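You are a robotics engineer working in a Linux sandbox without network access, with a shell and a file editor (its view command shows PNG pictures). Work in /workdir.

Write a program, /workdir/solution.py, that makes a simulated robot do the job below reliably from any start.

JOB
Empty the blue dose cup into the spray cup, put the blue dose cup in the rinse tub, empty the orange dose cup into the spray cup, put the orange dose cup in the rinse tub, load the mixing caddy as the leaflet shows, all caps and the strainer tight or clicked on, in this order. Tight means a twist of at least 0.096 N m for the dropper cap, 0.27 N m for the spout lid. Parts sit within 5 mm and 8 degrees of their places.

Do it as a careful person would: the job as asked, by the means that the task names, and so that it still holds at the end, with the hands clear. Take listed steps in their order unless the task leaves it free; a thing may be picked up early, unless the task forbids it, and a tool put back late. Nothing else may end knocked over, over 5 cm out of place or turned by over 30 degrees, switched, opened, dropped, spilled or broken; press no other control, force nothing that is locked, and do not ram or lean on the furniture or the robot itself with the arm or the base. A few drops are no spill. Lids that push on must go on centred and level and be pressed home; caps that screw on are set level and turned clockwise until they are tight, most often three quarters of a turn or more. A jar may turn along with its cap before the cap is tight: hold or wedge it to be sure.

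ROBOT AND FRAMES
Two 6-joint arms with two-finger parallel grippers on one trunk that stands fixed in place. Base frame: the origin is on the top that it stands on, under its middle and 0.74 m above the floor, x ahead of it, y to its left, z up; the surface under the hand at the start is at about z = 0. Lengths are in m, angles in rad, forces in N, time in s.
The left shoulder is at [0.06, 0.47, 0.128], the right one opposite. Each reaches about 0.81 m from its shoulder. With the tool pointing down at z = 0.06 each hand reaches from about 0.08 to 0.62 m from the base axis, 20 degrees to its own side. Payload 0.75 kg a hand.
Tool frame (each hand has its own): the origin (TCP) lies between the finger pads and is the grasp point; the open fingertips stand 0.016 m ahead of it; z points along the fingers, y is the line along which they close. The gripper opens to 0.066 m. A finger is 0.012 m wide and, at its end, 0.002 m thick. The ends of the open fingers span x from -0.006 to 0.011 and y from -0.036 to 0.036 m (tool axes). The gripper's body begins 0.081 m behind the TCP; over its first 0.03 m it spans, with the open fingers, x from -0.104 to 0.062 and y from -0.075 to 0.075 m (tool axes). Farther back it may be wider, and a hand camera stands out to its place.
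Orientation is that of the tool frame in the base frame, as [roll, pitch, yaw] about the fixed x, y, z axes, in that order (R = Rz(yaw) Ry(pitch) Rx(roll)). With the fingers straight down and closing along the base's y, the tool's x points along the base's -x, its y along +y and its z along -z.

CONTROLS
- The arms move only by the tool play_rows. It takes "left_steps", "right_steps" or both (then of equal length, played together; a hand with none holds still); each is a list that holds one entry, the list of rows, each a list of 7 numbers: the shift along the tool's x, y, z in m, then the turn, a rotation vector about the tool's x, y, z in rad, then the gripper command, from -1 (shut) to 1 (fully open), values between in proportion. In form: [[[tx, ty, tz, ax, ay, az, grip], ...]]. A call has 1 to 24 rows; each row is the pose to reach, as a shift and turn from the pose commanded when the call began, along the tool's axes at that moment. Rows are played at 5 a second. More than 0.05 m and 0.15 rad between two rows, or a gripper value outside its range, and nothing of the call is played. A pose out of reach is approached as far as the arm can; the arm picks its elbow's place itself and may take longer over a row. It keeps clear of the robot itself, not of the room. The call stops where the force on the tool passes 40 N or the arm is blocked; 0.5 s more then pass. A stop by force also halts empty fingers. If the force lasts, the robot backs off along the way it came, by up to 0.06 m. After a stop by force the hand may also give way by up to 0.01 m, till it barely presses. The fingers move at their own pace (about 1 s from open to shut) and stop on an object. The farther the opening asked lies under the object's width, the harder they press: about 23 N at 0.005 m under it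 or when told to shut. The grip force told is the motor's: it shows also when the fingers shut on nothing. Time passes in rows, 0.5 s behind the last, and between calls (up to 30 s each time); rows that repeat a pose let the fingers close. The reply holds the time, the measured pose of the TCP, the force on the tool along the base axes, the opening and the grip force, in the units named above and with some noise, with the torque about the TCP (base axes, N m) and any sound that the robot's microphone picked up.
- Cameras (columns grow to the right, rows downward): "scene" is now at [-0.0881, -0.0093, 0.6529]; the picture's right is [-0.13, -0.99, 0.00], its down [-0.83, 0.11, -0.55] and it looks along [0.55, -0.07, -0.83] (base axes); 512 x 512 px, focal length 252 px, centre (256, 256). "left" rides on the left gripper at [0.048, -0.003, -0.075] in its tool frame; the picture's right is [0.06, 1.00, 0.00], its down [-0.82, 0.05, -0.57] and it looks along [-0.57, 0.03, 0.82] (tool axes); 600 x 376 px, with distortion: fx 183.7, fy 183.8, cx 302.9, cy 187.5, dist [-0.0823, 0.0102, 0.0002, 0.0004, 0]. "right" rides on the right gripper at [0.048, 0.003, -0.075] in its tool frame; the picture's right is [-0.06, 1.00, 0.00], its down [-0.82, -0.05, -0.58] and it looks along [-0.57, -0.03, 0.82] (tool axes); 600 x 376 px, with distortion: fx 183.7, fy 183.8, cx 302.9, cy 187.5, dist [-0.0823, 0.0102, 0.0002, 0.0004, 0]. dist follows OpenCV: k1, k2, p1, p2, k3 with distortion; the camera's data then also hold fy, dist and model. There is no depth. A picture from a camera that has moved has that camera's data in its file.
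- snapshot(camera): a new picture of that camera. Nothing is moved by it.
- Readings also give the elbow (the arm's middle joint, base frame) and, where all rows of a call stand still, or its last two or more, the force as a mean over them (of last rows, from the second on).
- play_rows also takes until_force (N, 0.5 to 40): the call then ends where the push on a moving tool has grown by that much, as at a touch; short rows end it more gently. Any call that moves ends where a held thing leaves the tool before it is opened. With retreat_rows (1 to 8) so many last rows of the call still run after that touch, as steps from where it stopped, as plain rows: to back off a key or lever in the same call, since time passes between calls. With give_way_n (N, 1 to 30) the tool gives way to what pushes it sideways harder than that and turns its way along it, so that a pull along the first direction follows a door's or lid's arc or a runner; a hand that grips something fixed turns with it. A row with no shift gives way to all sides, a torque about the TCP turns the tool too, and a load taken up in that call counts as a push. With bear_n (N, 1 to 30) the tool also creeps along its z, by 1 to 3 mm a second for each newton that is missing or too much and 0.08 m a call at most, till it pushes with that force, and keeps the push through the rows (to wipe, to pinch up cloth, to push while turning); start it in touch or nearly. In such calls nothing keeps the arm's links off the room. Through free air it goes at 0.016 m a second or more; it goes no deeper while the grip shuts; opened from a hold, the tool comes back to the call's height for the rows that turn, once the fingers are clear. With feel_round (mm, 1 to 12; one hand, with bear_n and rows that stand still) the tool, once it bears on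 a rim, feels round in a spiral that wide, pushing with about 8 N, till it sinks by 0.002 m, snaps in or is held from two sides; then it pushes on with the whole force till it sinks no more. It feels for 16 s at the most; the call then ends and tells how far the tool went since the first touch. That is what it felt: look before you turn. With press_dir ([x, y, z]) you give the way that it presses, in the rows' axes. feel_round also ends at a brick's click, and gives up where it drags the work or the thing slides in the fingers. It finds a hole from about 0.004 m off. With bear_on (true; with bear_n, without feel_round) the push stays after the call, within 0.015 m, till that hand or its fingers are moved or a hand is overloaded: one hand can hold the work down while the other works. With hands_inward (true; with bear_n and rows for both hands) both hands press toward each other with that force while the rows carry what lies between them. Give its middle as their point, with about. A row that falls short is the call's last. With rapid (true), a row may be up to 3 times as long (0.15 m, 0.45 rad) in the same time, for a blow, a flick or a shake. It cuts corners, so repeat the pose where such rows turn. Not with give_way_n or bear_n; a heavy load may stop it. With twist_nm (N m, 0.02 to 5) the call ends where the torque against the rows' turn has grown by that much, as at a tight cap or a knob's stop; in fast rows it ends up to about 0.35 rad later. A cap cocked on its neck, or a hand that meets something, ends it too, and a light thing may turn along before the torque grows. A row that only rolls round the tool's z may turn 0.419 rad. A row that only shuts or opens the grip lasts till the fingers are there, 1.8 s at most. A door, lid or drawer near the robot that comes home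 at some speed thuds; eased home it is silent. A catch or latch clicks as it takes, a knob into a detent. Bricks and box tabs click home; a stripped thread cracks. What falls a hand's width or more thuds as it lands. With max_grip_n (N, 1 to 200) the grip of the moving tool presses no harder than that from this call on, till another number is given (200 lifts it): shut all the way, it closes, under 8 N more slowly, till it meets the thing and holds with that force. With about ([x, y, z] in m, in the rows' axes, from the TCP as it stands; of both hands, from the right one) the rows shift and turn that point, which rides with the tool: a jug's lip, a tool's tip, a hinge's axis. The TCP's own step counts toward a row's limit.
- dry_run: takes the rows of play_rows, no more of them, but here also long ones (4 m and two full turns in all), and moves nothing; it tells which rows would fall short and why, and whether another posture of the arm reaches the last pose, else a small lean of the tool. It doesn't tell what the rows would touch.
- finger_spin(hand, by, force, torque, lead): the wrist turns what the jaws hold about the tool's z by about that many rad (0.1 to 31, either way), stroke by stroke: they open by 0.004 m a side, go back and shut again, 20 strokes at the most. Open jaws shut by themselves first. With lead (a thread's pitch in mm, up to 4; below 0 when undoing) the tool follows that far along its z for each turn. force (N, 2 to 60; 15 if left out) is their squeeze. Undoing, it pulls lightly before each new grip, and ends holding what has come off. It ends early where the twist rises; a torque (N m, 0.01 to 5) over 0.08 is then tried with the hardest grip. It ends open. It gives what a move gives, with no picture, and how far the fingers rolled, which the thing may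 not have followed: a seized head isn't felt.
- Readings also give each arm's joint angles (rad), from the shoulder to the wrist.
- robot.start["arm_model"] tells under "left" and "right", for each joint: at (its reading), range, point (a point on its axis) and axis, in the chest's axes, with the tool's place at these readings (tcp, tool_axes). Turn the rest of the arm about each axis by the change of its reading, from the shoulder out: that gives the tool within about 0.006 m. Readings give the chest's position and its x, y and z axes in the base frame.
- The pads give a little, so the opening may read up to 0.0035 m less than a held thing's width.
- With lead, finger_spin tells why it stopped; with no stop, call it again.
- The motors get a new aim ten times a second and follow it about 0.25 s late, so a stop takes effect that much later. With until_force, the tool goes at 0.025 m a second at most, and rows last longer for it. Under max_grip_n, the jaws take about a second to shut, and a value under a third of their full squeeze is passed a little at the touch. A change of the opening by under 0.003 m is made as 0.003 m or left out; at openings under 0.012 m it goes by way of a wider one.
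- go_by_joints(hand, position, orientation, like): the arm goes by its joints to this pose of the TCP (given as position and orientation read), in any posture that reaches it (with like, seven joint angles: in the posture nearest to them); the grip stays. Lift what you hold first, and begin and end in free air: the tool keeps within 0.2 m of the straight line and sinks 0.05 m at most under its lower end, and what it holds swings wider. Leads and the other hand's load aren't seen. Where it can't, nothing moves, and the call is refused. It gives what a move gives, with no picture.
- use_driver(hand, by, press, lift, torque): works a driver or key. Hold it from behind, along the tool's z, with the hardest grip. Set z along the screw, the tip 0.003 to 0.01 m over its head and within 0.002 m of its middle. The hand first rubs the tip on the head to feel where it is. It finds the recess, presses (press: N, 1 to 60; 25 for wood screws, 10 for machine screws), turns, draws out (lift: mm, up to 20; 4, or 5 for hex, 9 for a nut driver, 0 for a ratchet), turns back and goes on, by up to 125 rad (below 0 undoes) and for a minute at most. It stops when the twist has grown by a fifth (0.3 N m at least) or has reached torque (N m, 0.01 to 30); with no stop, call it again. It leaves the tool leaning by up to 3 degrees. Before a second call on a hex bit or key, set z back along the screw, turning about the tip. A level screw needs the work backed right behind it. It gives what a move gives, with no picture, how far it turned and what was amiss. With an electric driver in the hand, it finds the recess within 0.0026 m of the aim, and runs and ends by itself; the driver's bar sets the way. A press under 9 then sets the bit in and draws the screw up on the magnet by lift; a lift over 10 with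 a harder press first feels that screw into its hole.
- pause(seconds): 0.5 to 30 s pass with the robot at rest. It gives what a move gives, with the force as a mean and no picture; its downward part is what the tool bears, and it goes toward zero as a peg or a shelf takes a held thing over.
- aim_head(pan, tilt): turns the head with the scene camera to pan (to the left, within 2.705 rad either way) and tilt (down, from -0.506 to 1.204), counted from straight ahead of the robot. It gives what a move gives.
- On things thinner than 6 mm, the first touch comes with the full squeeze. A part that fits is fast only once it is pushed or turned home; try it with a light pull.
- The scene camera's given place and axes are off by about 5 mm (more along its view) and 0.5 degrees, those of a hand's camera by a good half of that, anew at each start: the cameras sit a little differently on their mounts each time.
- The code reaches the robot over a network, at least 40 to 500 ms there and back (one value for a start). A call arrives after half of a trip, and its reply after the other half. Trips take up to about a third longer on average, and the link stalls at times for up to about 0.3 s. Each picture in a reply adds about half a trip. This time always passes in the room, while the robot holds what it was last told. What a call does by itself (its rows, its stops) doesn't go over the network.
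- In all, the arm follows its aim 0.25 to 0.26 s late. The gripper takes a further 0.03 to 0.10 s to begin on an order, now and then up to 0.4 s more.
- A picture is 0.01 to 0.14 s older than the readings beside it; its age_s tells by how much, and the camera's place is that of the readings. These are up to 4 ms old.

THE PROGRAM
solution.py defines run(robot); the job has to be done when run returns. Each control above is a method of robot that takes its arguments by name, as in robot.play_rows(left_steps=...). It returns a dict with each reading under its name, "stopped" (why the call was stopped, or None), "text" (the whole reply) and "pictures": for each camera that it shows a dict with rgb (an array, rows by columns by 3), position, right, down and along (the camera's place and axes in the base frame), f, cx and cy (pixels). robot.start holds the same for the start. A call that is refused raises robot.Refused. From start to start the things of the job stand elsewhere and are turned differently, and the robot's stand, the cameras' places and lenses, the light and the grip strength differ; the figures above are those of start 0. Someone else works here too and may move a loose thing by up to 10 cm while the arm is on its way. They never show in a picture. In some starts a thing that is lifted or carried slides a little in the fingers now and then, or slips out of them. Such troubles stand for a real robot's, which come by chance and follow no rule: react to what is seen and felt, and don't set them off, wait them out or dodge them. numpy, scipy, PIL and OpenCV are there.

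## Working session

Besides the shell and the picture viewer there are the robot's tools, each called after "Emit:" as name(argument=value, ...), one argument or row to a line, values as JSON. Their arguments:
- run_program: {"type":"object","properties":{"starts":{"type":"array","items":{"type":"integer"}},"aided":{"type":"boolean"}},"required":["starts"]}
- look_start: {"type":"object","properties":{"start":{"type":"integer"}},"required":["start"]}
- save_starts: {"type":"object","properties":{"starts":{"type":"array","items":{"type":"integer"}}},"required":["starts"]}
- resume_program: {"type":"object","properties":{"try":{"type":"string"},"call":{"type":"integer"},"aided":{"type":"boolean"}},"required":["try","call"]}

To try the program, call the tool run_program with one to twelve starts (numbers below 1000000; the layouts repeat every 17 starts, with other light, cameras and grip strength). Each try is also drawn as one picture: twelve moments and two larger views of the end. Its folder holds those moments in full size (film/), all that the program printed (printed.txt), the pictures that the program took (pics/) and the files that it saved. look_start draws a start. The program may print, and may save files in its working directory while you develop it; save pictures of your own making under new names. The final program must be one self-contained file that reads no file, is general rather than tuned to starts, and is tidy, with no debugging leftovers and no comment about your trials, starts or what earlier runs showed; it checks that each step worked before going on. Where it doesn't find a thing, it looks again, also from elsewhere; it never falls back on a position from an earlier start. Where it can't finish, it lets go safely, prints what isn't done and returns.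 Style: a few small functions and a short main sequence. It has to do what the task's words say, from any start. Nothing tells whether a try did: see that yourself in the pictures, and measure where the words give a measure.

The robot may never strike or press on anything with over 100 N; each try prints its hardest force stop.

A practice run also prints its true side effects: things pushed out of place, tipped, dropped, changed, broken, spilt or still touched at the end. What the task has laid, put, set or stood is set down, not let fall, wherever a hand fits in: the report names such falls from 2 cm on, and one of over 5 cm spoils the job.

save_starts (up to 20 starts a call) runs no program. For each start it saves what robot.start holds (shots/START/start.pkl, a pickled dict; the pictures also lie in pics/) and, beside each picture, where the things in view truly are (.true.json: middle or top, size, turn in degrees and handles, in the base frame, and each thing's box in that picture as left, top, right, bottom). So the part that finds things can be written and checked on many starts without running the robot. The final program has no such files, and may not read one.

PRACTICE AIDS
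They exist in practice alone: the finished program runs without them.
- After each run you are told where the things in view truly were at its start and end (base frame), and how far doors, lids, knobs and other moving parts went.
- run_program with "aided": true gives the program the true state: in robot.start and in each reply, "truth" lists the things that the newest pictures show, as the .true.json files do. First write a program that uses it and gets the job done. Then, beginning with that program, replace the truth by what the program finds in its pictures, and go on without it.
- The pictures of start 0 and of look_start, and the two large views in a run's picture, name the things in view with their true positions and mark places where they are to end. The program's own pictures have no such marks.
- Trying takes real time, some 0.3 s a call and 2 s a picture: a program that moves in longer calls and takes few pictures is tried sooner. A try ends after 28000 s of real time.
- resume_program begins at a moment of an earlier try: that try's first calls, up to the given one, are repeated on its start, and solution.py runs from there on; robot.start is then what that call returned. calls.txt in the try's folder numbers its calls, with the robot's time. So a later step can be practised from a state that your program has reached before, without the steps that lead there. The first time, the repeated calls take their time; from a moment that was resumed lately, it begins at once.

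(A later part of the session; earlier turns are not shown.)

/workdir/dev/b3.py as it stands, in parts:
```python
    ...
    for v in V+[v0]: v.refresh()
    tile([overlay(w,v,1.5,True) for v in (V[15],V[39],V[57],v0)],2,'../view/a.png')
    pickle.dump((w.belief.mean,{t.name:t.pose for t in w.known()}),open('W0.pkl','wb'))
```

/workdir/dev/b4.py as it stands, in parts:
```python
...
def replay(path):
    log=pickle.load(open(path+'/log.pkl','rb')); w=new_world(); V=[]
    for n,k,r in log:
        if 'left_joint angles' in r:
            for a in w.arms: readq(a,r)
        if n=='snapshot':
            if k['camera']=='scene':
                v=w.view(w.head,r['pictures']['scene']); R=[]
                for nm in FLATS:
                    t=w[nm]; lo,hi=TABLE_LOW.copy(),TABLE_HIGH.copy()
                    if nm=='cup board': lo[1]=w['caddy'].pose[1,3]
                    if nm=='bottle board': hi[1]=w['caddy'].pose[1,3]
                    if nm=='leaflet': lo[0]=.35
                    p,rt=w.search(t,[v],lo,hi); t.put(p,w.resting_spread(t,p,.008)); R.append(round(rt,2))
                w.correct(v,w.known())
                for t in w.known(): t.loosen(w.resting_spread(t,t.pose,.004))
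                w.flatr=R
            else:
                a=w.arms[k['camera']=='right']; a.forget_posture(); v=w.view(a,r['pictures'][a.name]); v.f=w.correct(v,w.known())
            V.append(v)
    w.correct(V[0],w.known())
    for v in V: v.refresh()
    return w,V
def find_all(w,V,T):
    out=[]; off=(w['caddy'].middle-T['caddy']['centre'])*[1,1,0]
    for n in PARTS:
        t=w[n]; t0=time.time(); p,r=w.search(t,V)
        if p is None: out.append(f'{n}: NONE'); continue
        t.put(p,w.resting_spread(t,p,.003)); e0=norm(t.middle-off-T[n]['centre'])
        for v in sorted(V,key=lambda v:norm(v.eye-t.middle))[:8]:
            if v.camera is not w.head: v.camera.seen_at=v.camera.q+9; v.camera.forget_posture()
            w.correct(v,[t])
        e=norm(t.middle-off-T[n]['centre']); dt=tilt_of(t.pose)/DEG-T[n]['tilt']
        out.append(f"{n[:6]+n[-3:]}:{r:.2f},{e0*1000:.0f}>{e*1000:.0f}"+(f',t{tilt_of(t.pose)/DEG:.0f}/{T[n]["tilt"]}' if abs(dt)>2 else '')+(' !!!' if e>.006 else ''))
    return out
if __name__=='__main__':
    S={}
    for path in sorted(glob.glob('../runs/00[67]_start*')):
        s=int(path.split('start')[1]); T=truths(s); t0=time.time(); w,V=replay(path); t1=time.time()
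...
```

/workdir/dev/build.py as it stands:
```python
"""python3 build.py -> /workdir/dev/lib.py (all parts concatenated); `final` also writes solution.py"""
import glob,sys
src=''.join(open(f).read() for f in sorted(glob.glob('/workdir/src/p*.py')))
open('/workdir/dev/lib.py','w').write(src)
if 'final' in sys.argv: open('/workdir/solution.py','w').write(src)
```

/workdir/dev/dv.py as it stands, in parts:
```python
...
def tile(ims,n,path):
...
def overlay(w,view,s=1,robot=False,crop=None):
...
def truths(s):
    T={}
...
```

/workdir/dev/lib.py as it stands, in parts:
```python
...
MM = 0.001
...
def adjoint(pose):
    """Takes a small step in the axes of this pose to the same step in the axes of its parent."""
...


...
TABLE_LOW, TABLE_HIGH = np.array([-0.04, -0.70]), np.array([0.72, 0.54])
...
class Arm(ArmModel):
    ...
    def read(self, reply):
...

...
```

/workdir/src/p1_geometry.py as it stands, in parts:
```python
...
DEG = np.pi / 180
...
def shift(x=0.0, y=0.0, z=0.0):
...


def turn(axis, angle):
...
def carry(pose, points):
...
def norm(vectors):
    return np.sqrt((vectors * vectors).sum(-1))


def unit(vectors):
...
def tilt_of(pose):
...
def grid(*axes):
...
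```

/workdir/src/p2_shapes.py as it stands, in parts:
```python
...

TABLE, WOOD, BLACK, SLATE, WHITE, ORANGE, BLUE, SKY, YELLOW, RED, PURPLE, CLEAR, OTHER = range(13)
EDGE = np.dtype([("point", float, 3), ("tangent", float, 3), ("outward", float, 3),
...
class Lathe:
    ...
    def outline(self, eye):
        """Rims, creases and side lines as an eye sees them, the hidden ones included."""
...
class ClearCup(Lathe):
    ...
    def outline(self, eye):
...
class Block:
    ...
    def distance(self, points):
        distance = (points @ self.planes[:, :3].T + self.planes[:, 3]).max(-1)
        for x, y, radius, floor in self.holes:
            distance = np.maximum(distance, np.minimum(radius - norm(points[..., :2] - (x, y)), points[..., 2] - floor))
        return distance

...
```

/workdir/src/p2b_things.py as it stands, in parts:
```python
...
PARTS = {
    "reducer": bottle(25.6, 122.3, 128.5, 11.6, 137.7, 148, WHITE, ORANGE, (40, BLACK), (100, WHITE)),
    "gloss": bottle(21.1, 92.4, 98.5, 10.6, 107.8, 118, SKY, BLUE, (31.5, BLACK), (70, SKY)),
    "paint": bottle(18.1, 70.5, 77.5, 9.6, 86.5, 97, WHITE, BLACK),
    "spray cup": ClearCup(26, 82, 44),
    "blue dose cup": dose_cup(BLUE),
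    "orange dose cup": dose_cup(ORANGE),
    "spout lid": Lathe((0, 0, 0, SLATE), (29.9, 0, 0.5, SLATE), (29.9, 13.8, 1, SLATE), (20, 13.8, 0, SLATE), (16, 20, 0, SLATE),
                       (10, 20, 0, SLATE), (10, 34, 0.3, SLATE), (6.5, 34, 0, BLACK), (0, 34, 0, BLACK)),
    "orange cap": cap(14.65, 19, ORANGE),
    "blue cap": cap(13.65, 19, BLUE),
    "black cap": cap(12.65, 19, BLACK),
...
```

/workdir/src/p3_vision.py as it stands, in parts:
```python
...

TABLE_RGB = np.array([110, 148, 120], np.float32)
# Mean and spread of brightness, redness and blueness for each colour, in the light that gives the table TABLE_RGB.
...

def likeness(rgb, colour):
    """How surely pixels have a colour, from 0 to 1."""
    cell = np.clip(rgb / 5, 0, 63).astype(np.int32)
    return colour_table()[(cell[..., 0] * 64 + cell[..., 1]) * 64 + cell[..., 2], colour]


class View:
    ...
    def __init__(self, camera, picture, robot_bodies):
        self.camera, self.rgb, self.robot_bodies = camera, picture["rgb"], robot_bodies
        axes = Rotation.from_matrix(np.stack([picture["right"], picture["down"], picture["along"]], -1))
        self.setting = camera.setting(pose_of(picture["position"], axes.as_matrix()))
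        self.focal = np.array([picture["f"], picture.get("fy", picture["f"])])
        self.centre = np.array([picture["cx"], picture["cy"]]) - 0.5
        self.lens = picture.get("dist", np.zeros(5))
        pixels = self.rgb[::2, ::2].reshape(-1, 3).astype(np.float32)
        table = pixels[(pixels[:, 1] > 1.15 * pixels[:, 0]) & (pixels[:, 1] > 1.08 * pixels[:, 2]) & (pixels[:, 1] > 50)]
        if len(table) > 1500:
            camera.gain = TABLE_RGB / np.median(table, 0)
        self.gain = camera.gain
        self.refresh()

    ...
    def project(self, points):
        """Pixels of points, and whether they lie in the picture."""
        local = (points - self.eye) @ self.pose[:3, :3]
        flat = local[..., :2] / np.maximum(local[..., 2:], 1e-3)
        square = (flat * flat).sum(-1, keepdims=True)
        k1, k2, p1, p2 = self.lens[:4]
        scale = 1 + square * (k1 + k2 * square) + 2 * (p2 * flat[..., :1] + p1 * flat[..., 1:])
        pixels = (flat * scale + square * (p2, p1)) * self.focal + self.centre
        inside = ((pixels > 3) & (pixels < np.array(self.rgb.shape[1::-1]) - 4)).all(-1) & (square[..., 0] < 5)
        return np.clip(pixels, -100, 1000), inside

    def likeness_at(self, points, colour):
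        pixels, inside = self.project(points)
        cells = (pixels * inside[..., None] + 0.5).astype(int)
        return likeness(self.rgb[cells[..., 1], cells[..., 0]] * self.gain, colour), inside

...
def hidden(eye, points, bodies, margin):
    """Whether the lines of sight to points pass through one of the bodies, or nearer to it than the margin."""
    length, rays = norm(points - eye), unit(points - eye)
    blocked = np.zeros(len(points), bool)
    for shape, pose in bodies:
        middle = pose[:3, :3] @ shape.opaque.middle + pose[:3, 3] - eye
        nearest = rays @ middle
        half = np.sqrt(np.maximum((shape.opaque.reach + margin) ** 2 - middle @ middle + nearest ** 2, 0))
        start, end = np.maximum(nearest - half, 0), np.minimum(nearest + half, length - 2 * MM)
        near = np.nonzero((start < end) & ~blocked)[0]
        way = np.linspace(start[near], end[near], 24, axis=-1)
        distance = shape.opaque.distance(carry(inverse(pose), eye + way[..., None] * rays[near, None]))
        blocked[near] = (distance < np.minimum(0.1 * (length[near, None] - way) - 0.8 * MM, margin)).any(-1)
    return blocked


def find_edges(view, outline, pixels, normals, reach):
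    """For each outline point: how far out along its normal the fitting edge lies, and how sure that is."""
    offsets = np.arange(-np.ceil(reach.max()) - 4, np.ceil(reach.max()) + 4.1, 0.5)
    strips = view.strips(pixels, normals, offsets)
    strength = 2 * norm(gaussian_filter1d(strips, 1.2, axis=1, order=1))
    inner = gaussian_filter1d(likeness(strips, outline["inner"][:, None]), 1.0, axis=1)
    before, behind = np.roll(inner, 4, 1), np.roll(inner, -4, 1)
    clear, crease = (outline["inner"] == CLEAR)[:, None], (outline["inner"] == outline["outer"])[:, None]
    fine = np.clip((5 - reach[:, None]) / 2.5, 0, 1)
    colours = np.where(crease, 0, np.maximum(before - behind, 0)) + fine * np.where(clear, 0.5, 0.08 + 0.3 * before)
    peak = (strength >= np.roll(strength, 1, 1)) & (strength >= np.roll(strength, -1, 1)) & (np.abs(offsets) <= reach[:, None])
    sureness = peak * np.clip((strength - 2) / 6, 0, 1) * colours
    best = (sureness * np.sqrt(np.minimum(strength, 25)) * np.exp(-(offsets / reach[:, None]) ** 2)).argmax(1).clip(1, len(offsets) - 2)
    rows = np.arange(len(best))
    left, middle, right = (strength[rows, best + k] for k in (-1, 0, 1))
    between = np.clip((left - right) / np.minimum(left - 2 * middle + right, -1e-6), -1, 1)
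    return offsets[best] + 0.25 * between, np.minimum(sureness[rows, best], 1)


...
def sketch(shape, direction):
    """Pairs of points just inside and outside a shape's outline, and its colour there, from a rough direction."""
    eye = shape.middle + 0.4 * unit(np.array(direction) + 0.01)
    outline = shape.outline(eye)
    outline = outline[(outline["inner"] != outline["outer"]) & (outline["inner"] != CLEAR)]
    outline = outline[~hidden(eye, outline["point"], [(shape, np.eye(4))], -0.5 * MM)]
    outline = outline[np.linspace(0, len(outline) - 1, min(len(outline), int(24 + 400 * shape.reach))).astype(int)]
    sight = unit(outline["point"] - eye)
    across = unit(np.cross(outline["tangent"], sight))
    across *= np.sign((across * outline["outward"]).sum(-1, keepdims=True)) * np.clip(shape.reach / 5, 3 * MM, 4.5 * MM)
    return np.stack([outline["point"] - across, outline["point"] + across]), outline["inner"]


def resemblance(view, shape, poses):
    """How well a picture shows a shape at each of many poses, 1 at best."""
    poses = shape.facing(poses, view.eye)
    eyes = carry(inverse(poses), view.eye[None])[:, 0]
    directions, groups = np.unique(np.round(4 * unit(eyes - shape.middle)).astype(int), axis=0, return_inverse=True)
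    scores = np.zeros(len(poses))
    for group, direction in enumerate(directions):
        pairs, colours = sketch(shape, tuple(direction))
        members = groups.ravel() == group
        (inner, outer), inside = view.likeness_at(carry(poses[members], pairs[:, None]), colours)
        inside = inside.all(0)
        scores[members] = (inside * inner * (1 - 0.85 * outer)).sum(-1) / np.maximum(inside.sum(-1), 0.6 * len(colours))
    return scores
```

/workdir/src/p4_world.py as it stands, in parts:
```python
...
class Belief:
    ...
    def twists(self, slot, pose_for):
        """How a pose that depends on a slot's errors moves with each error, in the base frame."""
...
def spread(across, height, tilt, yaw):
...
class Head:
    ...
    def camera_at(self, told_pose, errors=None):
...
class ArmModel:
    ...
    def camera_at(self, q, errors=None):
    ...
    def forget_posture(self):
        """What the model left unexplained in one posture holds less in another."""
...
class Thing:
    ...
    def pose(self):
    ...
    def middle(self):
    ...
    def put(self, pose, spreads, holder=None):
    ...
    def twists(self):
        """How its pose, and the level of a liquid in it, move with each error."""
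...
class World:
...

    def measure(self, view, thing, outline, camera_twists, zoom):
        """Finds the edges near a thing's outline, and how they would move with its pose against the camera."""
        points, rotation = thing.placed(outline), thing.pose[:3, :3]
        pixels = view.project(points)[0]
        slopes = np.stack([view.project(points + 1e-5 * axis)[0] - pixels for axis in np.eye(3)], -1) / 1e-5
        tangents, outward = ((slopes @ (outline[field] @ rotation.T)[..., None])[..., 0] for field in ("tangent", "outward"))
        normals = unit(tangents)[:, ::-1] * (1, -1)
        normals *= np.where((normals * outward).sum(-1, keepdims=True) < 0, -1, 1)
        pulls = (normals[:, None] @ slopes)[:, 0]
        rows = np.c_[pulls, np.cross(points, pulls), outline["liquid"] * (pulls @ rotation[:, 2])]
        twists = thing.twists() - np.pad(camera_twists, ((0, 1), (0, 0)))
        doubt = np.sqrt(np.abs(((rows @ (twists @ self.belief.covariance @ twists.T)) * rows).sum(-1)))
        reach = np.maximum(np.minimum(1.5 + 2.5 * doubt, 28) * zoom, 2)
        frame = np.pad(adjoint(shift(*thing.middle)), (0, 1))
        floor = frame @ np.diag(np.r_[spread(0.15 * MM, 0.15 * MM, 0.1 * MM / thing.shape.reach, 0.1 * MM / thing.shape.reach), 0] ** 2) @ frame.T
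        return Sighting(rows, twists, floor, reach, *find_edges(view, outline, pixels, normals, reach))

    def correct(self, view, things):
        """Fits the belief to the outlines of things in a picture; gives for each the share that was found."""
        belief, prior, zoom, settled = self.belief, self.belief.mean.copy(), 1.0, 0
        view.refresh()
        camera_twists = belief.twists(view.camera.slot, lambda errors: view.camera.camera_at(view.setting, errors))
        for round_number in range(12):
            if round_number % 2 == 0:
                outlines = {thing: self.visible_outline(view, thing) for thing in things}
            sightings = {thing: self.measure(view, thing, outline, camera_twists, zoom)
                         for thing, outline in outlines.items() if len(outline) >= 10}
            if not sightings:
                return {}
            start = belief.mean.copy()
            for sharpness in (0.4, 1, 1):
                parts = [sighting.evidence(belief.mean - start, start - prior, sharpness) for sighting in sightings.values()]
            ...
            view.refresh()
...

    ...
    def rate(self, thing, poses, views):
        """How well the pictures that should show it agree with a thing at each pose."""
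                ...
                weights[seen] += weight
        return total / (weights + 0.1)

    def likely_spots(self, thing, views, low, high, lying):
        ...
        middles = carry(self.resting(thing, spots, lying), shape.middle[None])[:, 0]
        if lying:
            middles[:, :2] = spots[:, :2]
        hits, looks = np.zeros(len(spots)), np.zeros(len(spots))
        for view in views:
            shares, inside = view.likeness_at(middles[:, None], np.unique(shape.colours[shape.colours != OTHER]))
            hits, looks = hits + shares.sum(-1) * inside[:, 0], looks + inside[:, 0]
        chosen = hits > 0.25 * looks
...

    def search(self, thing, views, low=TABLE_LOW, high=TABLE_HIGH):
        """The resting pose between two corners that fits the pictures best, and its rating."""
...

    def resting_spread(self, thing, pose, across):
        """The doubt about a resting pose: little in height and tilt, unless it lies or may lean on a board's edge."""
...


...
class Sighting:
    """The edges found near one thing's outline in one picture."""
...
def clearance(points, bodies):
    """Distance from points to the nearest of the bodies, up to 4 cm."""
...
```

View /workdir/view/a.png

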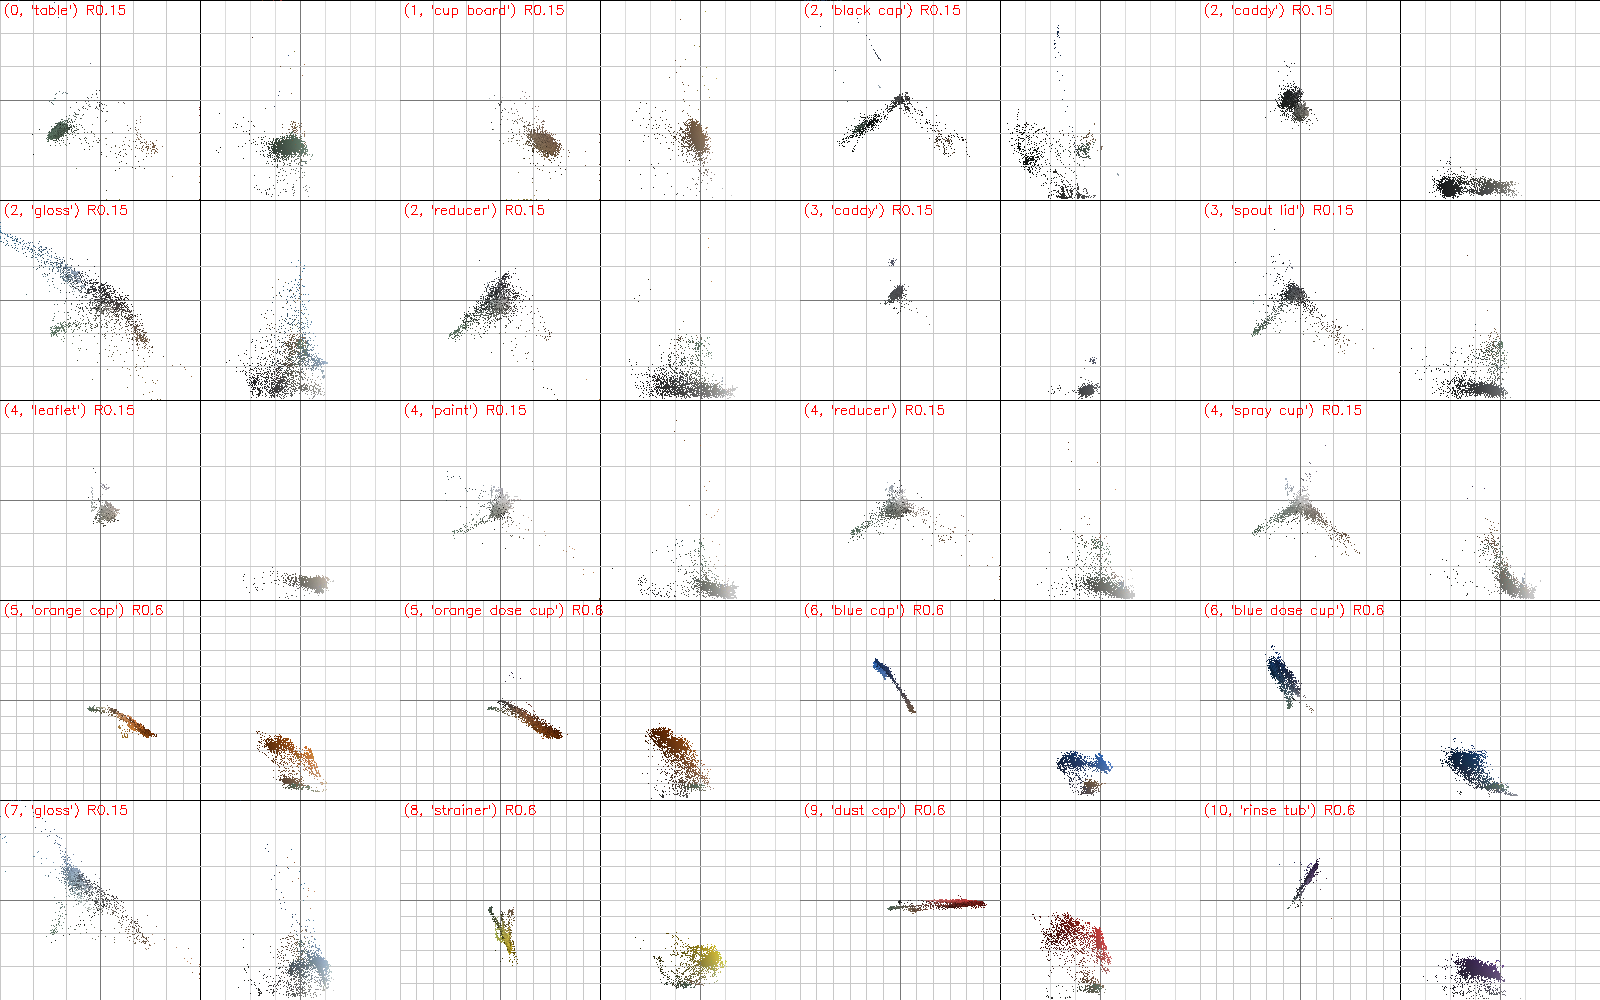

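```bash
cd /workdir; python3 - <<'E'
s=open('src/p3_vision.py').read()
a=s.index('TABLE_RGB ='); b=s.index('def likeness')
s=s[:a]+'''TABLE_RGB = np.array([119, 148, 127], np.float32)
# Ranges of hue, saturation and brightness, in the light that gives the table TABLE_RGB.
PALETTE = (
    (TABLE, (-170, -120), (0.045, 0.14), (-0.9, 0.4)),
    (WOOD, (-65, -25), (0.045, 0.14), (-1.3, 0.35)),
    (BLACK, (-360, 360), (-1, 0.045), (-9, -0.35)),
    (BLACK, (-360, 360), (-1, 0.11), (-9, -0.95)),
    (GREY, (-360, 360), (-1, 0.042), (-9, 0.2)),
    (GREY, (-360, 360), (-1, 0.11), (-9, -0.95)),
    (SLATE, (-360, 360), (-1, 0.035), (-0.55, 0.0)),
    (WHITE, (-360, 360), (-1, 0.045), (-0.12, 9)),
    (ORANGE, (-62, -20), (0.165, 1), (-9, 9)),
    (BLUE, (98, 142), (0.115, 1), (-9, 0.4)),
    (SKY, (100, 170), (0.025, 0.22), (-0.45, 9)),
    (YELLOW, (-108, -66), (0.12, 1), (-0.9, 9)),
    (RED, (-14, 14), (0.16, 1), (-9, 9)),
    (PURPLE, (42, 88), (0.07, 1), (-9, 0.4)),
)


@lru_cache
def colour_table():
    red, green, blue = grid(*[np.arange(80) * 4.0 + 2] * 3).T
    total = red + green + blue + 30
    features = (np.arctan2(blue - green, red - green) / DEG, np.hypot(blue - green, red - green) / total,
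                np.log(total / (TABLE_RGB.sum() + 30)))
    table = np.zeros((len(total), OTHER + 1), np.float32)
    for colour, *ranges in PALETTE:
        inside = [np.clip(0.5 + np.minimum(value - low, high - value) / blur, 0, 1)
                  for value, (low, high), blur in zip(features, ranges, (12, 0.025, 0.2))]
        table[:, colour] = np.maximum(table[:, colour], np.prod(inside, 0))
    return table


'''+s[b:]
s=s.replace('''    cell = np.clip(rgb / 5, 0, 63).astype(np.int32)
    return colour_table()[(cell[..., 0] * 64 + cell[..., 1]) * 64 + cell[..., 2], colour]''','''    cell = np.clip(rgb / 4, 0, 79).astype(np.int32)
    return colour_table()[(cell[..., 0] * 80 + cell[..., 1]) * 80 + cell[..., 2], colour]''')
s=s.replace('''def resemblance(view, shape, poses):
    """How well a picture shows a shape at each of many poses, 1 at best."""''','''def resemblance(view, shape, poses):
    """How well a picture shows a shape at each of many poses, 1 at best; the more poses, the fewer points."""
    stride = 1 + min(len(poses) // 700, 3)''')
s=s.replace("        pairs, colours = sketch(shape, tuple(direction))\n","        pairs, colours = (values[::stride] for values in sketch(shape, tuple(direction)))\n")
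s=s.replace("return np.stack([outline[\"point\"] - across, outline[\"point\"] + across]), outline[\"inner\"]","return np.stack([outline[\"point\"] - across, outline[\"point\"] + across], 1), outline[\"inner\"]")
s=s.replace("carry(poses[members], pairs[:, None])","carry(poses[members], pairs.swapaxes(0, 1)[:, None])")
s=s.replace('''    directions, groups = np.unique(np.round(4 * unit(eyes - shape.middle)).astype(int), axis=0, return_inverse=True)
    scores = np.zeros(len(poses))
    for group, direction in enumerate(directions):''','''    directions = np.round(4 * unit(eyes - shape.middle)).astype(int)
    groups, scores = directions @ (100, 10, 1), np.zeros(len(poses))
    for group in np.unique(groups):
        members = groups == group
        direction = directions[members.argmax()]''').replace("        members = groups.ravel() == group\n","")
s=s.replace("        way = np.linspace(start[near]","        if not len(near):\n            continue\n        way = np.linspace(start[near]")
open('src/p3_vision.py','w').write(s)
s=open('src/p2_shapes.py').read()
s=s.replace("BLACK, SLATE, WHITE","BLACK, GREY, SLATE, WHITE").replace("range(13)","range(14)")
open('src/p2_shapes.py','w').write(s)
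s=open('src/p2b_things.py').read()
s=s.replace("(40, BLACK)","(40, GREY)").replace("(31.5, BLACK)","(31.5, GREY)")
a=s.index('    "spout lid"'); b=s.index('    "orange cap"')
s=s[:a]+s[a:b].replace('SLATE','GREY')+s[b:]
open('src/p2b_things.py','w').write(s)
s=open('src/p1_geometry.py').read()
s=s.replace("return np.sqrt((vectors * vectors).sum(-1))",'return np.sqrt(np.einsum("...i,...i", vectors, vectors))')
open('src/p1_geometry.py','w').write(s)
s=open('src/p4_world.py').read()
s=s.replace("return total / (weights + 0.1)","return total / (weights + 0.05 * len(views))")
s=s.replace("hits + shares.sum(-1) * inside[:, 0]","hits + shares.max(-1) * inside[:, 0]")
s=s.replace("        if lying:\n            middles[:, :2] = spots[:, :2]\n","")
s=s.replace("np.unique(shape.colours[shape.colours != OTHER])","np.unique(shape.colours)")
open('src/p4_world.py','w').write(s)
s=open('dev/b4.py').read()
a=s.index('def find_all'); b=s.index("if __name__")
s=s[:a]+'''def align(w,T):
    A=np.array([w[n].middle[:2] for n in('caddy','cup board','rinse tub') if n in T]); B=np.array([T[n].get('centre',T[n].get('top'))[:2] for n in('caddy','cup board','rinse tub') if n in T])
    yaw=np.arctan2(w['caddy'].pose[1,0],w['caddy'].pose[0,0])-np.radians(T['caddy']['yaw']+90)
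    if len(A)>1: a,b=A-A.mean(0),B-B.mean(0); yaw=np.arctan2((b[:,0]*a[:,1]-b[:,1]*a[:,0]).sum(),(a*b).sum())
    return shift(*A.mean(0))@turn(Z,yaw)@shift(*-B.mean(0))
def find_all(w,V,T):
    out=[]; G=align(w,T)
    for n in PARTS:
        t=w[n]; t0=time.time(); p,r=w.search(t,V); c=carry(G,np.array([T[n]['centre']]))[0]
        if p is None: out.append(f'{n}: NONE'); continue
        t.put(p,w.resting_spread(t,p,.003)); e0=norm(t.middle-c)
        for v in sorted(V,key=lambda v:norm(v.eye-t.middle))[:8]:
            if v.camera is not w.head: v.camera.seen_at=v.camera.q+9; v.camera.forget_posture()
            w.correct(v,[t])
        e=norm(t.middle-c); dt=tilt_of(t.pose)/DEG-T[n]['tilt']
        out.append(f"{n[:3]+n[-6:-4].strip()}:{r*100:.0f},{e*1000:.0f}"+(f',t{tilt_of(t.pose)/DEG:.0f}/{T[n]["tilt"]}' if abs(dt)>3 else '')+(' !!!' if e>.005 else ''))
    return out
'''+s[b:]
s=s.replace("R.append(round(rt,2))","R.append(round(rt*100))")
open('dev/b4.py','w').write(s)
E
cd dev; python3 build.py; export OMP_NUM_THREADS=1; python3 - <<'E'
from b4 import *
import cProfile,pstats
w,V=replay('../runs/007_start9'); T=truths(9); print(w.flatr)
cProfile.run('print(find_all(w,V,T))','/tmp/p'); pstats.Stats('/tmp/p').sort_stats('cumtime').print_stats(16)
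E
```

```text
[78, 57, 51, 79, 54]
['reded:56,3', 'glog:44,3', 'paip:69,3', 'spray:74,1', 'bluse:51,553 !!!', 'orase:63,3', 'spout:50,2', 'orage:65,1', 'bluue:36,551,t101/0 !!!', 'black:54,3', 'dusst:77,2', 'strra:60,1,t78/82']
Sun Dec 27 18:32:52 2026    /tmp/p

         2641107 function calls (2621301 primitive calls) in 22.932 seconds

   Ordered by: cumulative time
   List reduced from 307 to 16 due to restriction <16>

   ncalls  tottime  percall  cumtime  percall filename:lineno(function)
        1    0.000    0.000   22.932   22.932 {built-in method builtins.exec}
        1    0.000    0.000   22.932   22.932 <string>:1(<module>)
        1    0.002    0.002   22.932   22.932 /workdir/dev/b4.py:31(find_all)
       12    0.043    0.004   20.523    1.710 /workdir/dev/lib.py:786(search)
       92    0.171    0.002   15.982    0.174 /workdir/dev/lib.py:756(rate)
     2075    2.306    0.001    9.420    0.005 /workdir/dev/lib.py:449(hidden)
     5251    1.472    0.000    7.537    0.001 /workdir/dev/lib.py:436(likeness_at)
     1023    0.291    0.000    6.200    0.006 /workdir/dev/lib.py:500(resemblance)
    47879    5.875    0.000    5.875    0.000 {method 'reduce' of 'numpy.ufunc' objects}
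     7933    3.879    0.000    5.647    0.001 /workdir/dev/lib.py:425(project)
     4118    1.622    0.000    5.143    0.001 /workdir/dev/lib.py:275(distance)
       23    0.078    0.003    4.351    0.189 /workdir/dev/lib.py:771(likely_spots)
     5257    0.010    0.000    4.005    0.001 {method 'max' of 'numpy.ndarray' objects}
       96    0.219    0.002    2.374    0.025 /workdir/dev/lib.py:712(correct)
    12987    1.636    0.000    1.664    0.000 /workdir/dev/lib.py:66(carry)
```

```bash
cd /workdir; python3 - <<'E'
s=open('src/p2_shapes.py').read()
s=s.replace("distance = (points @ self.planes[:, :3].T + self.planes[:, 3]).max(-1)","distance = (self.planes[:, :3] @ points.reshape(-1, 3).T + self.planes[:, 3:]).max(0).reshape(points.shape[:-1])")
open('src/p2_shapes.py','w').write(s)
s=open('src/p3_vision.py').read()
a=s.index('        local = (points - self.eye)'); b=s.index('    def likeness_at')
s=s[:a]+'''        x, y, depth = (self.pose[:3, :3].T @ (points - self.eye).reshape(-1, 3).T).reshape(3, *points.shape[:-1])
        x, y = x / np.maximum(depth, 1e-3), y / np.maximum(depth, 1e-3)
        (k1, k2, p1, p2), square = self.lens[:4], x * x + y * y
        scale = 1 + square * (k1 + k2 * square) + 2 * (p2 * x + p1 * y)
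        column = (x * scale + square * p2) * self.focal[0] + self.centre[0]
        row = (y * scale + square * p1) * self.focal[1] + self.centre[1]
        inside = (column > 3) & (row > 3) & (column < self.rgb.shape[1] - 4) & (row < self.rgb.shape[0] - 4) & (square < 5)
        return np.stack([column, row], -1).clip(-100, 1000), inside

'''+s[b:]
s=s.replace('''        return likeness(self.rgb[cells[..., 1], cells[..., 0]] * self.gain, colour), inside''','''        return colour_table()[self.shades[cells[..., 1], cells[..., 0]], colour], inside''')
s=s.replace('''def likeness(rgb, colour):
    """How surely pixels have a colour, from 0 to 1."""
    cell = np.clip(rgb / 4, 0, 79).astype(np.int32)
    return colour_table()[(cell[..., 0] * 80 + cell[..., 1]) * 80 + cell[..., 2], colour]''','''def shade_of(rgb):
    cell = np.clip(rgb / 4, 0, 79).astype(np.int32)
    return (cell[..., 0] * 80 + cell[..., 1]) * 80 + cell[..., 2]''')
s=s.replace('''def colour_table():
''','''def colour_table():
    """How surely each shade is each colour, from 0 to 1."""
''')
s=s.replace('likeness(strips, outline["inner"][:, None])','colour_table()[shade_of(strips), outline["inner"][:, None]]')
s=s.replace("        self.gain = camera.gain\n","        self.gain, self.shades = camera.gain, shade_of(self.rgb * camera.gain)\n")
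open('src/p3_vision.py','w').write(s)
s=open('src/p4_world.py').read()
s=s.replace("view.likeness_at(middles[:, None], np.unique(shape.colours))","view.likeness_at(middles, np.unique(shape.colours)[:, None])").replace("hits + shares.max(-1) * inside[:, 0], looks + inside[:, 0]","hits + shares.max(0) * inside, looks + inside")
open('src/p4_world.py','w').write(s)
E
cd dev; python3 build.py; export OMP_NUM_THREADS=1; python3 - <<'E'
from b4 import *
w,V=replay('../runs/007_start9'); T=truths(9); G=align(w,T); ims=[]
for n in('blue dose cup','blue cap'):
    t=w[n]; c=carry(G,np.array([T[n]['centre']]))[0]; P=shift(*(c-t.shape.middle))[None]; t0=time.time(); p,r=w.search(t,V); print(time.time()-t0)
    for Q in (P,p[None]):
        c=carry(Q[0],t.shape.middle[None])[0]; print(n,c,w.rate(t,Q,V),[round(float(resemblance(v,t.shape,Q)[0]),2) for v in V if w.rate(t,Q,[v])[0]>0])
        t.put(Q[0],np.zeros(6)); ims+=([overlay(w,v,crop=(c,.04,200)) for v in V if w.rate(t,Q,[v])[0]>0]+[np.zeros((200,200,3),np.uint8)]*8)[:8]; t.known=False
tile(ims,8,'../view/a.png')
E
```

```text
0.37949252128601074
blue dose cup [0.5917 0.2351 0.022 ] [0.3626] [0.46, 0.43, 0.49, 0.37, 0.38, 0.43, 0.34, 0.38]
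blue dose cup [ 0.2447 -0.1941  0.03  ] [0.5116] [0.41, 0.45, 0.68, 0.6, 0.58, 0.63, 0.61]
0.5940995216369629
blue cap [ 0.2451 -0.1916  0.018 ] [0.7304] [0.39, 0.59, 0.82, 1.0, 1.0, 0.94, 0.95]
blue cap [ 0.2448 -0.1939  0.0175] [0.78] [0.56, 0.64, 1.0, 1.0, 1.0, 1.0, 1.0]
```

View /workdir/view/a.png

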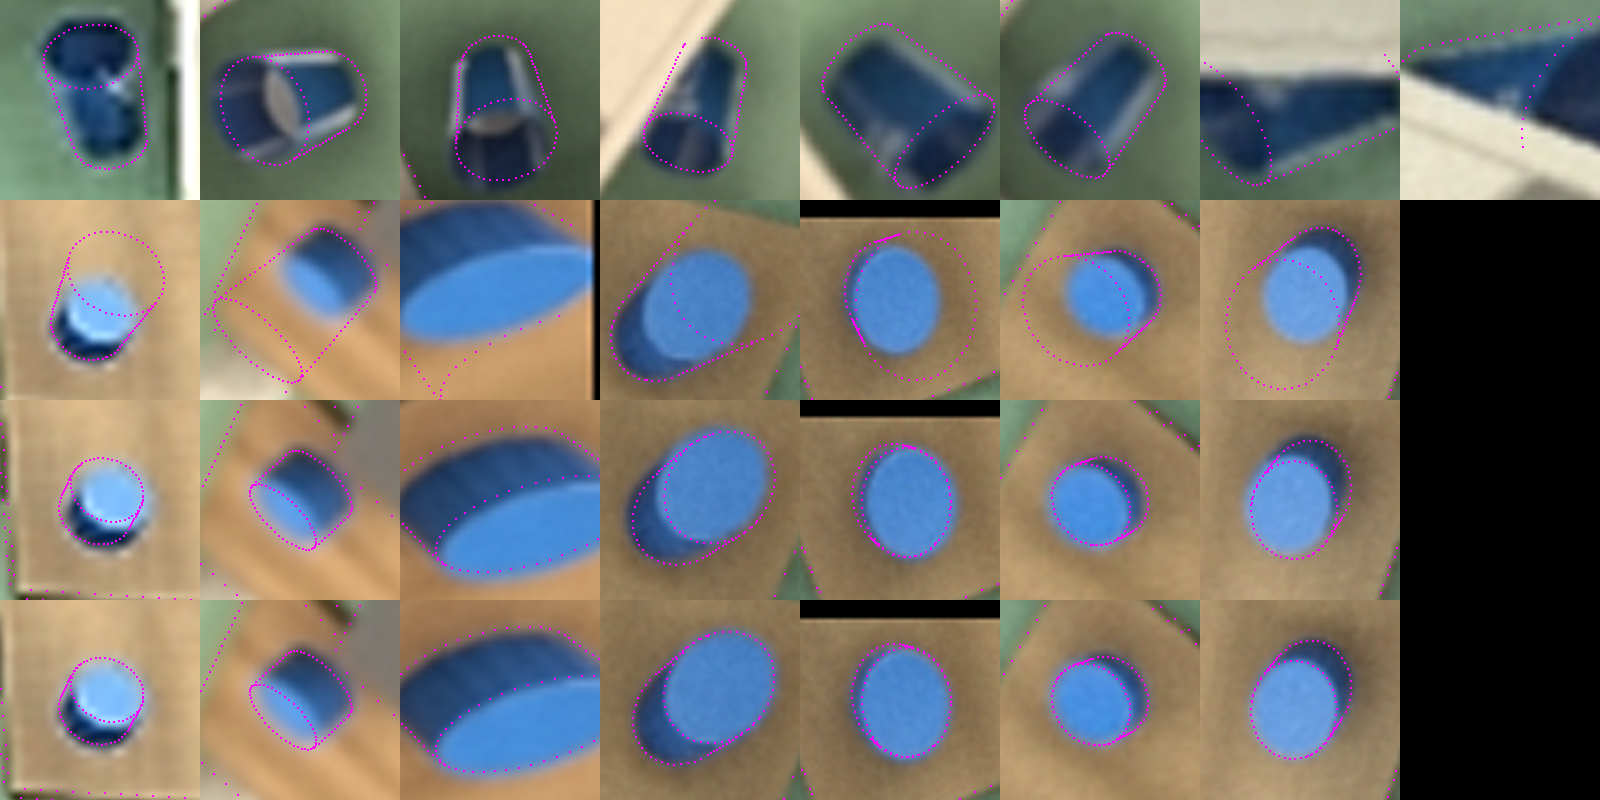

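```bash
cd /workdir; python3 - <<'E'
s=open('src/p3_vision.py').read()
s=s.replace('''    (TABLE, (-170, -120), (0.045, 0.14), (-0.9, 0.4)),
''','''    (TABLE, (-170, -120), (0.045, 0.14), (-0.9, 0.4)),
    (GROUND, (-170, -120), (0.05, 0.14), (-0.8, 0.4)),
    (GROUND, (-65, -25), (0.06, 0.16), (-0.6, 0.4)),
''')
s=s.replace('''    (SKY, (100''','''    (BLUE, (95, 155), (0.06, 1), (-9, -0.5)),
    (SKY, (100''').replace("(BLUE, (98, 142), (0.115, 1), (-9, 0.4))","(BLUE, (98, 142), (0.115, 1), (-9, 0.5))")
s=s.replace('''        (inner, outer), inside = view.likeness_at(carry(poses[members], pairs.swapaxes(0, 1)[:, None]), colours)
        inside = inside.all(0)
        scores[members] = (inside * inner * (1 - 0.85 * outer)).sum(-1) / np.maximum(inside.sum(-1), 0.6 * len(colours))''','''        shades, inside = view.shades_at(carry(poses[members], pairs.swapaxes(0, 1)[:, None]))
        inner, outer = colour_table()[shades, colours]
        ground_inside, ground_outside = colour_table()[shades, np.where(colours == WOOD, TABLE, GROUND)]
        votes = inner * (1 - 0.85 * outer) + 0.45 * (1 - inner) * ((1 - ground_inside) * ground_outside - ground_inside)
        scores[members] = (inside.all(0) * votes).sum(-1) / np.maximum(inside.all(0).sum(-1), 0.6 * len(colours))''')
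s=s.replace('''    def likeness_at(self, points, colour):''','''    def shades_at(self, points):''').replace("return colour_table()[self.shades[cells[..., 1], cells[..., 0]], colour], inside","return self.shades[cells[..., 1], cells[..., 0]], inside")
open('src/p3_vision.py','w').write(s)
s=open('src/p2_shapes.py').read()
s=s.replace("TABLE, WOOD, BLACK","GROUND, TABLE, WOOD, BLACK").replace("range(14)","range(15)")
open('src/p2_shapes.py','w').write(s)
s=open('src/p4_world.py').read()
s=s.replace('''            shares, inside = view.likeness_at(middles, np.unique(shape.colours)[:, None])
            hits, looks = hits + shares.max(0) * inside, looks + inside''','''            shades, inside = view.shades_at(middles)
            hits, looks = hits + colour_table()[shades, np.unique(shape.colours)[:, None]].max(0) * inside, looks + inside''')
s=s.replace('''    def resting_spread(''','''    def locate(self, things, views, least=0.3, low=TABLE_LOW, high=TABLE_HIGH):
        """Finds things anew; the clearest takes its place first, and those who wanted the same place search again."""
        for thing in things:
            thing.known = False
        finds = {thing: self.search(thing, views, low, high) for thing in things}
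        while finds:
            thing = max(finds, key=lambda candidate: finds[candidate][1])
            pose, rating = finds.pop(thing)
            if rating < least:
                return
            thing.put(pose, self.resting_spread(thing, pose, (3 if len(views) > 2 else 6) * MM))
            for view in sorted(views, key=lambda view: norm(view.eye - thing.middle))[:8][::-1]:
                self.correct(view, [thing], keep_robot=True)
            for rival, (pose, _) in finds.items():
                if pose is not None and clearance(carry(pose, rival.shape.skin), [(thing.shape, thing.pose)]).min() < -2 * MM:
                    finds[rival] = self.search(rival, views, low, high)

    def resting_spread(''')
s=s.replace('''    def correct(self, view, things):
        """Fits the belief to the outlines of things in a picture; gives for each the share that was found."""''','''    def correct(self, view, things, keep_robot=False):
        """Fits the belief to the outlines of things in a picture; gives for each the share that was found."""''')
s=s.replace('''view.camera.camera_at(view.setting, errors))
''','''view.camera.camera_at(view.setting, errors))
        camera_twists, blur = (0 * camera_twists, 1.2 * MM) if keep_robot else (camera_twists, 0.15 * MM)
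''')
s=s.replace("self.measure(view, thing, outline, camera_twists, zoom)","self.measure(view, thing, outline, camera_twists, zoom, blur)").replace("def measure(self, view, thing, outline, camera_twists, zoom):","def measure(self, view, thing, outline, camera_twists, zoom, blur):")
a=s.index("        doubt = np.sqrt"); b=s.index("        return Sighting(")
s=s[:a]+'''        frame = np.pad(adjoint(shift(*thing.middle)), (0, 1))
        floor = frame @ np.diag(np.r_[spread(blur, blur, *[0.1 * MM / thing.shape.reach + 2 * blur] * 2), 0] ** 2) @ frame.T
        doubt = np.sqrt(np.abs(((rows @ (twists @ self.belief.covariance @ twists.T + floor)) * rows).sum(-1)))
        reach = np.maximum(np.minimum(1.5 + 2.5 * doubt, 28) * zoom, 2)
'''+s[b:]
open('src/p4_world.py','w').write(s)
s=open('dev/b4.py').read()
a=s.index('def find_all'); b=s.index("if __name__")
s=s[:a]+'''def find_all(w,V,T):
    out=[]; G=align(w,T); w.locate([w[n] for n in PARTS],V)
    for n in PARTS:
        t=w[n]; c=carry(G,np.array([T[n]['centre']]))[0]
        if not t.known: out.append(f'{n}: NONE'); continue
        e=norm(t.middle-c); dt=tilt_of(t.pose)/DEG-T[n]['tilt']; r=w.rate(t,t.pose[None],V)[0]
        out.append(f"{n[:3]+n[-6:-4].strip()}:{r*100:.0f},{e*1000:.0f}"+(f',t{tilt_of(t.pose)/DEG:.0f}/{T[n]["tilt"]}' if abs(dt)>3 else '')+(' !!!' if e>.005 else ''))
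    return out
'''+s[b:]
s=s.replace("sorted(glob.glob('../runs/00[67]_start*')):","sorted(glob.glob('../runs/00[67]_start*'))[int(sys.argv[1])::2]:")
open('dev/b4.py','w').write(s)
E
cd dev; python3 build.py; export OMP_NUM_THREADS=1; (python3 b4.py 0 & python3 b4.py 1; wait)
```

```text
6 [92, 80, 87, 95, 52] minshare 0.97 3 15 reded:58,4 glog:55,3 paip:74,4 spray:76,1 bluse:84,3 orase:72,4 spout:46,3 orage:88,3 bluue:77,3 black:65,2 dusst:79,1 strra:63,4
1 [86, 88, 82, 95, 54] minshare 0.06 3 17 reded:39,4 glog:29,5 paip:30,5 !!! spray:49,2 bluse:48,8 !!! orase:14,13,t4/0 !!! spout:37,3 orage:55,9 !!! bluue:60,4 black:42,5,t4/0 dusst:24,9 !!! strra:24,7,t94/82 !!!
10 [89, 87, 74, 92, 57] minshare 0.84 3 17 reded:57,2 glog:47,3 paip:73,2 spray:74,1 bluse:83,2 orase:66,2 spout:45,1 orage:69,1 bluue:73,3 black:73,1 dusst:78,5 strra:69,1
12 [87, 82, 85, 94, 54] minshare 0.9 3 20 reded:48,3 glog:52,2 paip:59,3 spray:79,0 bluse:81,4 orase:82,1 spout:48,2 orage:46,3,t81/0 bluue:75,2 black:58,2 dusst:88,2 strra:72,2
16 [93, 90, 79, 93, 53] minshare 0.93 4 18 reded:48,3 glog:46,3 paip:63,3 spray:75,1 bluse:80,5 !!! orase:72,2 spout:48,1 orage:60,2 bluue:74,2 black:58,1 dusst:82,1 strra:50,1
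2 [86, 84, 82, 90, 47] minshare 0.92 3 15 reded:59,2 glog:57,2 paip:69,3 spray:75,1 bluse:82,3 orase:70,2 spout:45,2 orage:69,4 bluue:84,2 black:68,2 dusst:82,1 strra:69,2
5 [85, 81, 83, 86, 53] minshare 0.91 2 16 reded:53,2 glog:51,3 paip:74,4 spray:74,1 bluse:83,4 orase:70,2 spout:44,4 orage:68,3 bluue:79,2 black:59,3 dusst:78,2,t93/89 strra:58,0
4 [85, 89, 76, 89, 47] minshare 0.47 3 18 reded:55,2 glog:54,3 paip:62,4 spray:70,2 bluse:83,1 orase:81,1 spout:38,1 orage:56,3 bluue:83,2 black:57,3 dusst:81,2 strra:70,3,t82/79
9 [82, 69, 64, 86, 54] minshare 0.87 2 14 reded:55,3 glog:44,3 paip:67,3 spray:72,1 bluse:63,5 orase:62,4 spout:47,1 orage:56,1 bluue:80,2 black:57,4,t93/27 dusst:77,2 strra:65,1
```

```bash
cd /workdir/dev; export OMP_NUM_THREADS=1; python3 - <<'E'
from b4 import *
ims=[]
for s in(1,4):
    w,V=replay(f'../runs/007_start{s}')
    for i,v in enumerate(V[1:]):
        bad=min(x[0] for t,x in v.f.items() if t.name=='caddy' or t.name==max(v.f,key=lambda t:v.f[t][1]).name)<.75
        if bad: print(s,i,{t.name[:5]:(float(round(x[0],2)),x[1]) for t,x in v.f.items()}); ims.append(overlay(w,v))
tile(ims[:6],3,'../view/a.png')
E
```

```text
1 0 {'caddy': (0.65, 288), 'cup b': (0.7, 96), 'bottl': (0.53, 106), 'leafl': (0.55, 241)}
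1 2 {'caddy': (0.27, 103), 'cup b': (0.68, 98), 'rinse': (0.78, 79)}
1 3 {'caddy': (0.11, 154), 'cup b': (0.21, 66), 'bottl': (0.49, 63), 'rinse': (0.16, 38)}
1 4 {'caddy': (0.1, 319), 'cup b': (0.0, 43), 'bottl': (0.36, 140), 'leafl': (0.1, 164)}
1 5 {'caddy': (0.06, 128), 'cup b': (0.13, 77), 'bottl': (0.29, 62), 'rinse': (0.25, 20), 'leafl': (0.1, 101)}
1 6 {'caddy': (0.26, 115), 'cup b': (0.61, 162), 'rinse': (0.85, 67)}
1 7 {'caddy': (0.63, 226), 'cup b': (0.35, 142), 'bottl': (0.52, 159), 'rinse': (0.86, 49), 'leafl': (0.11, 143)}
1 9 {'bottl': (0.33, 43), 'leafl': (0.01, 137)}
1 10 {'bottl': (0.39, 88), 'leafl': (0.0, 38)}
1 15 {'caddy': (0.99, 138), 'bottl': (0.42, 161), 'leafl': (0.04, 233)}
4 0 {'caddy': (0.94, 204), 'cup b': (0.72, 137), 'bottl': (0.92, 52), 'rinse': (1.0, 11), 'leafl': (0.65, 230)}
4 8 {'caddy': (0.47, 257), 'cup b': (0.55, 142), 'bottl': (0.49, 47), 'rinse': (0.49, 102), 'leafl': (0.68, 195)}
```

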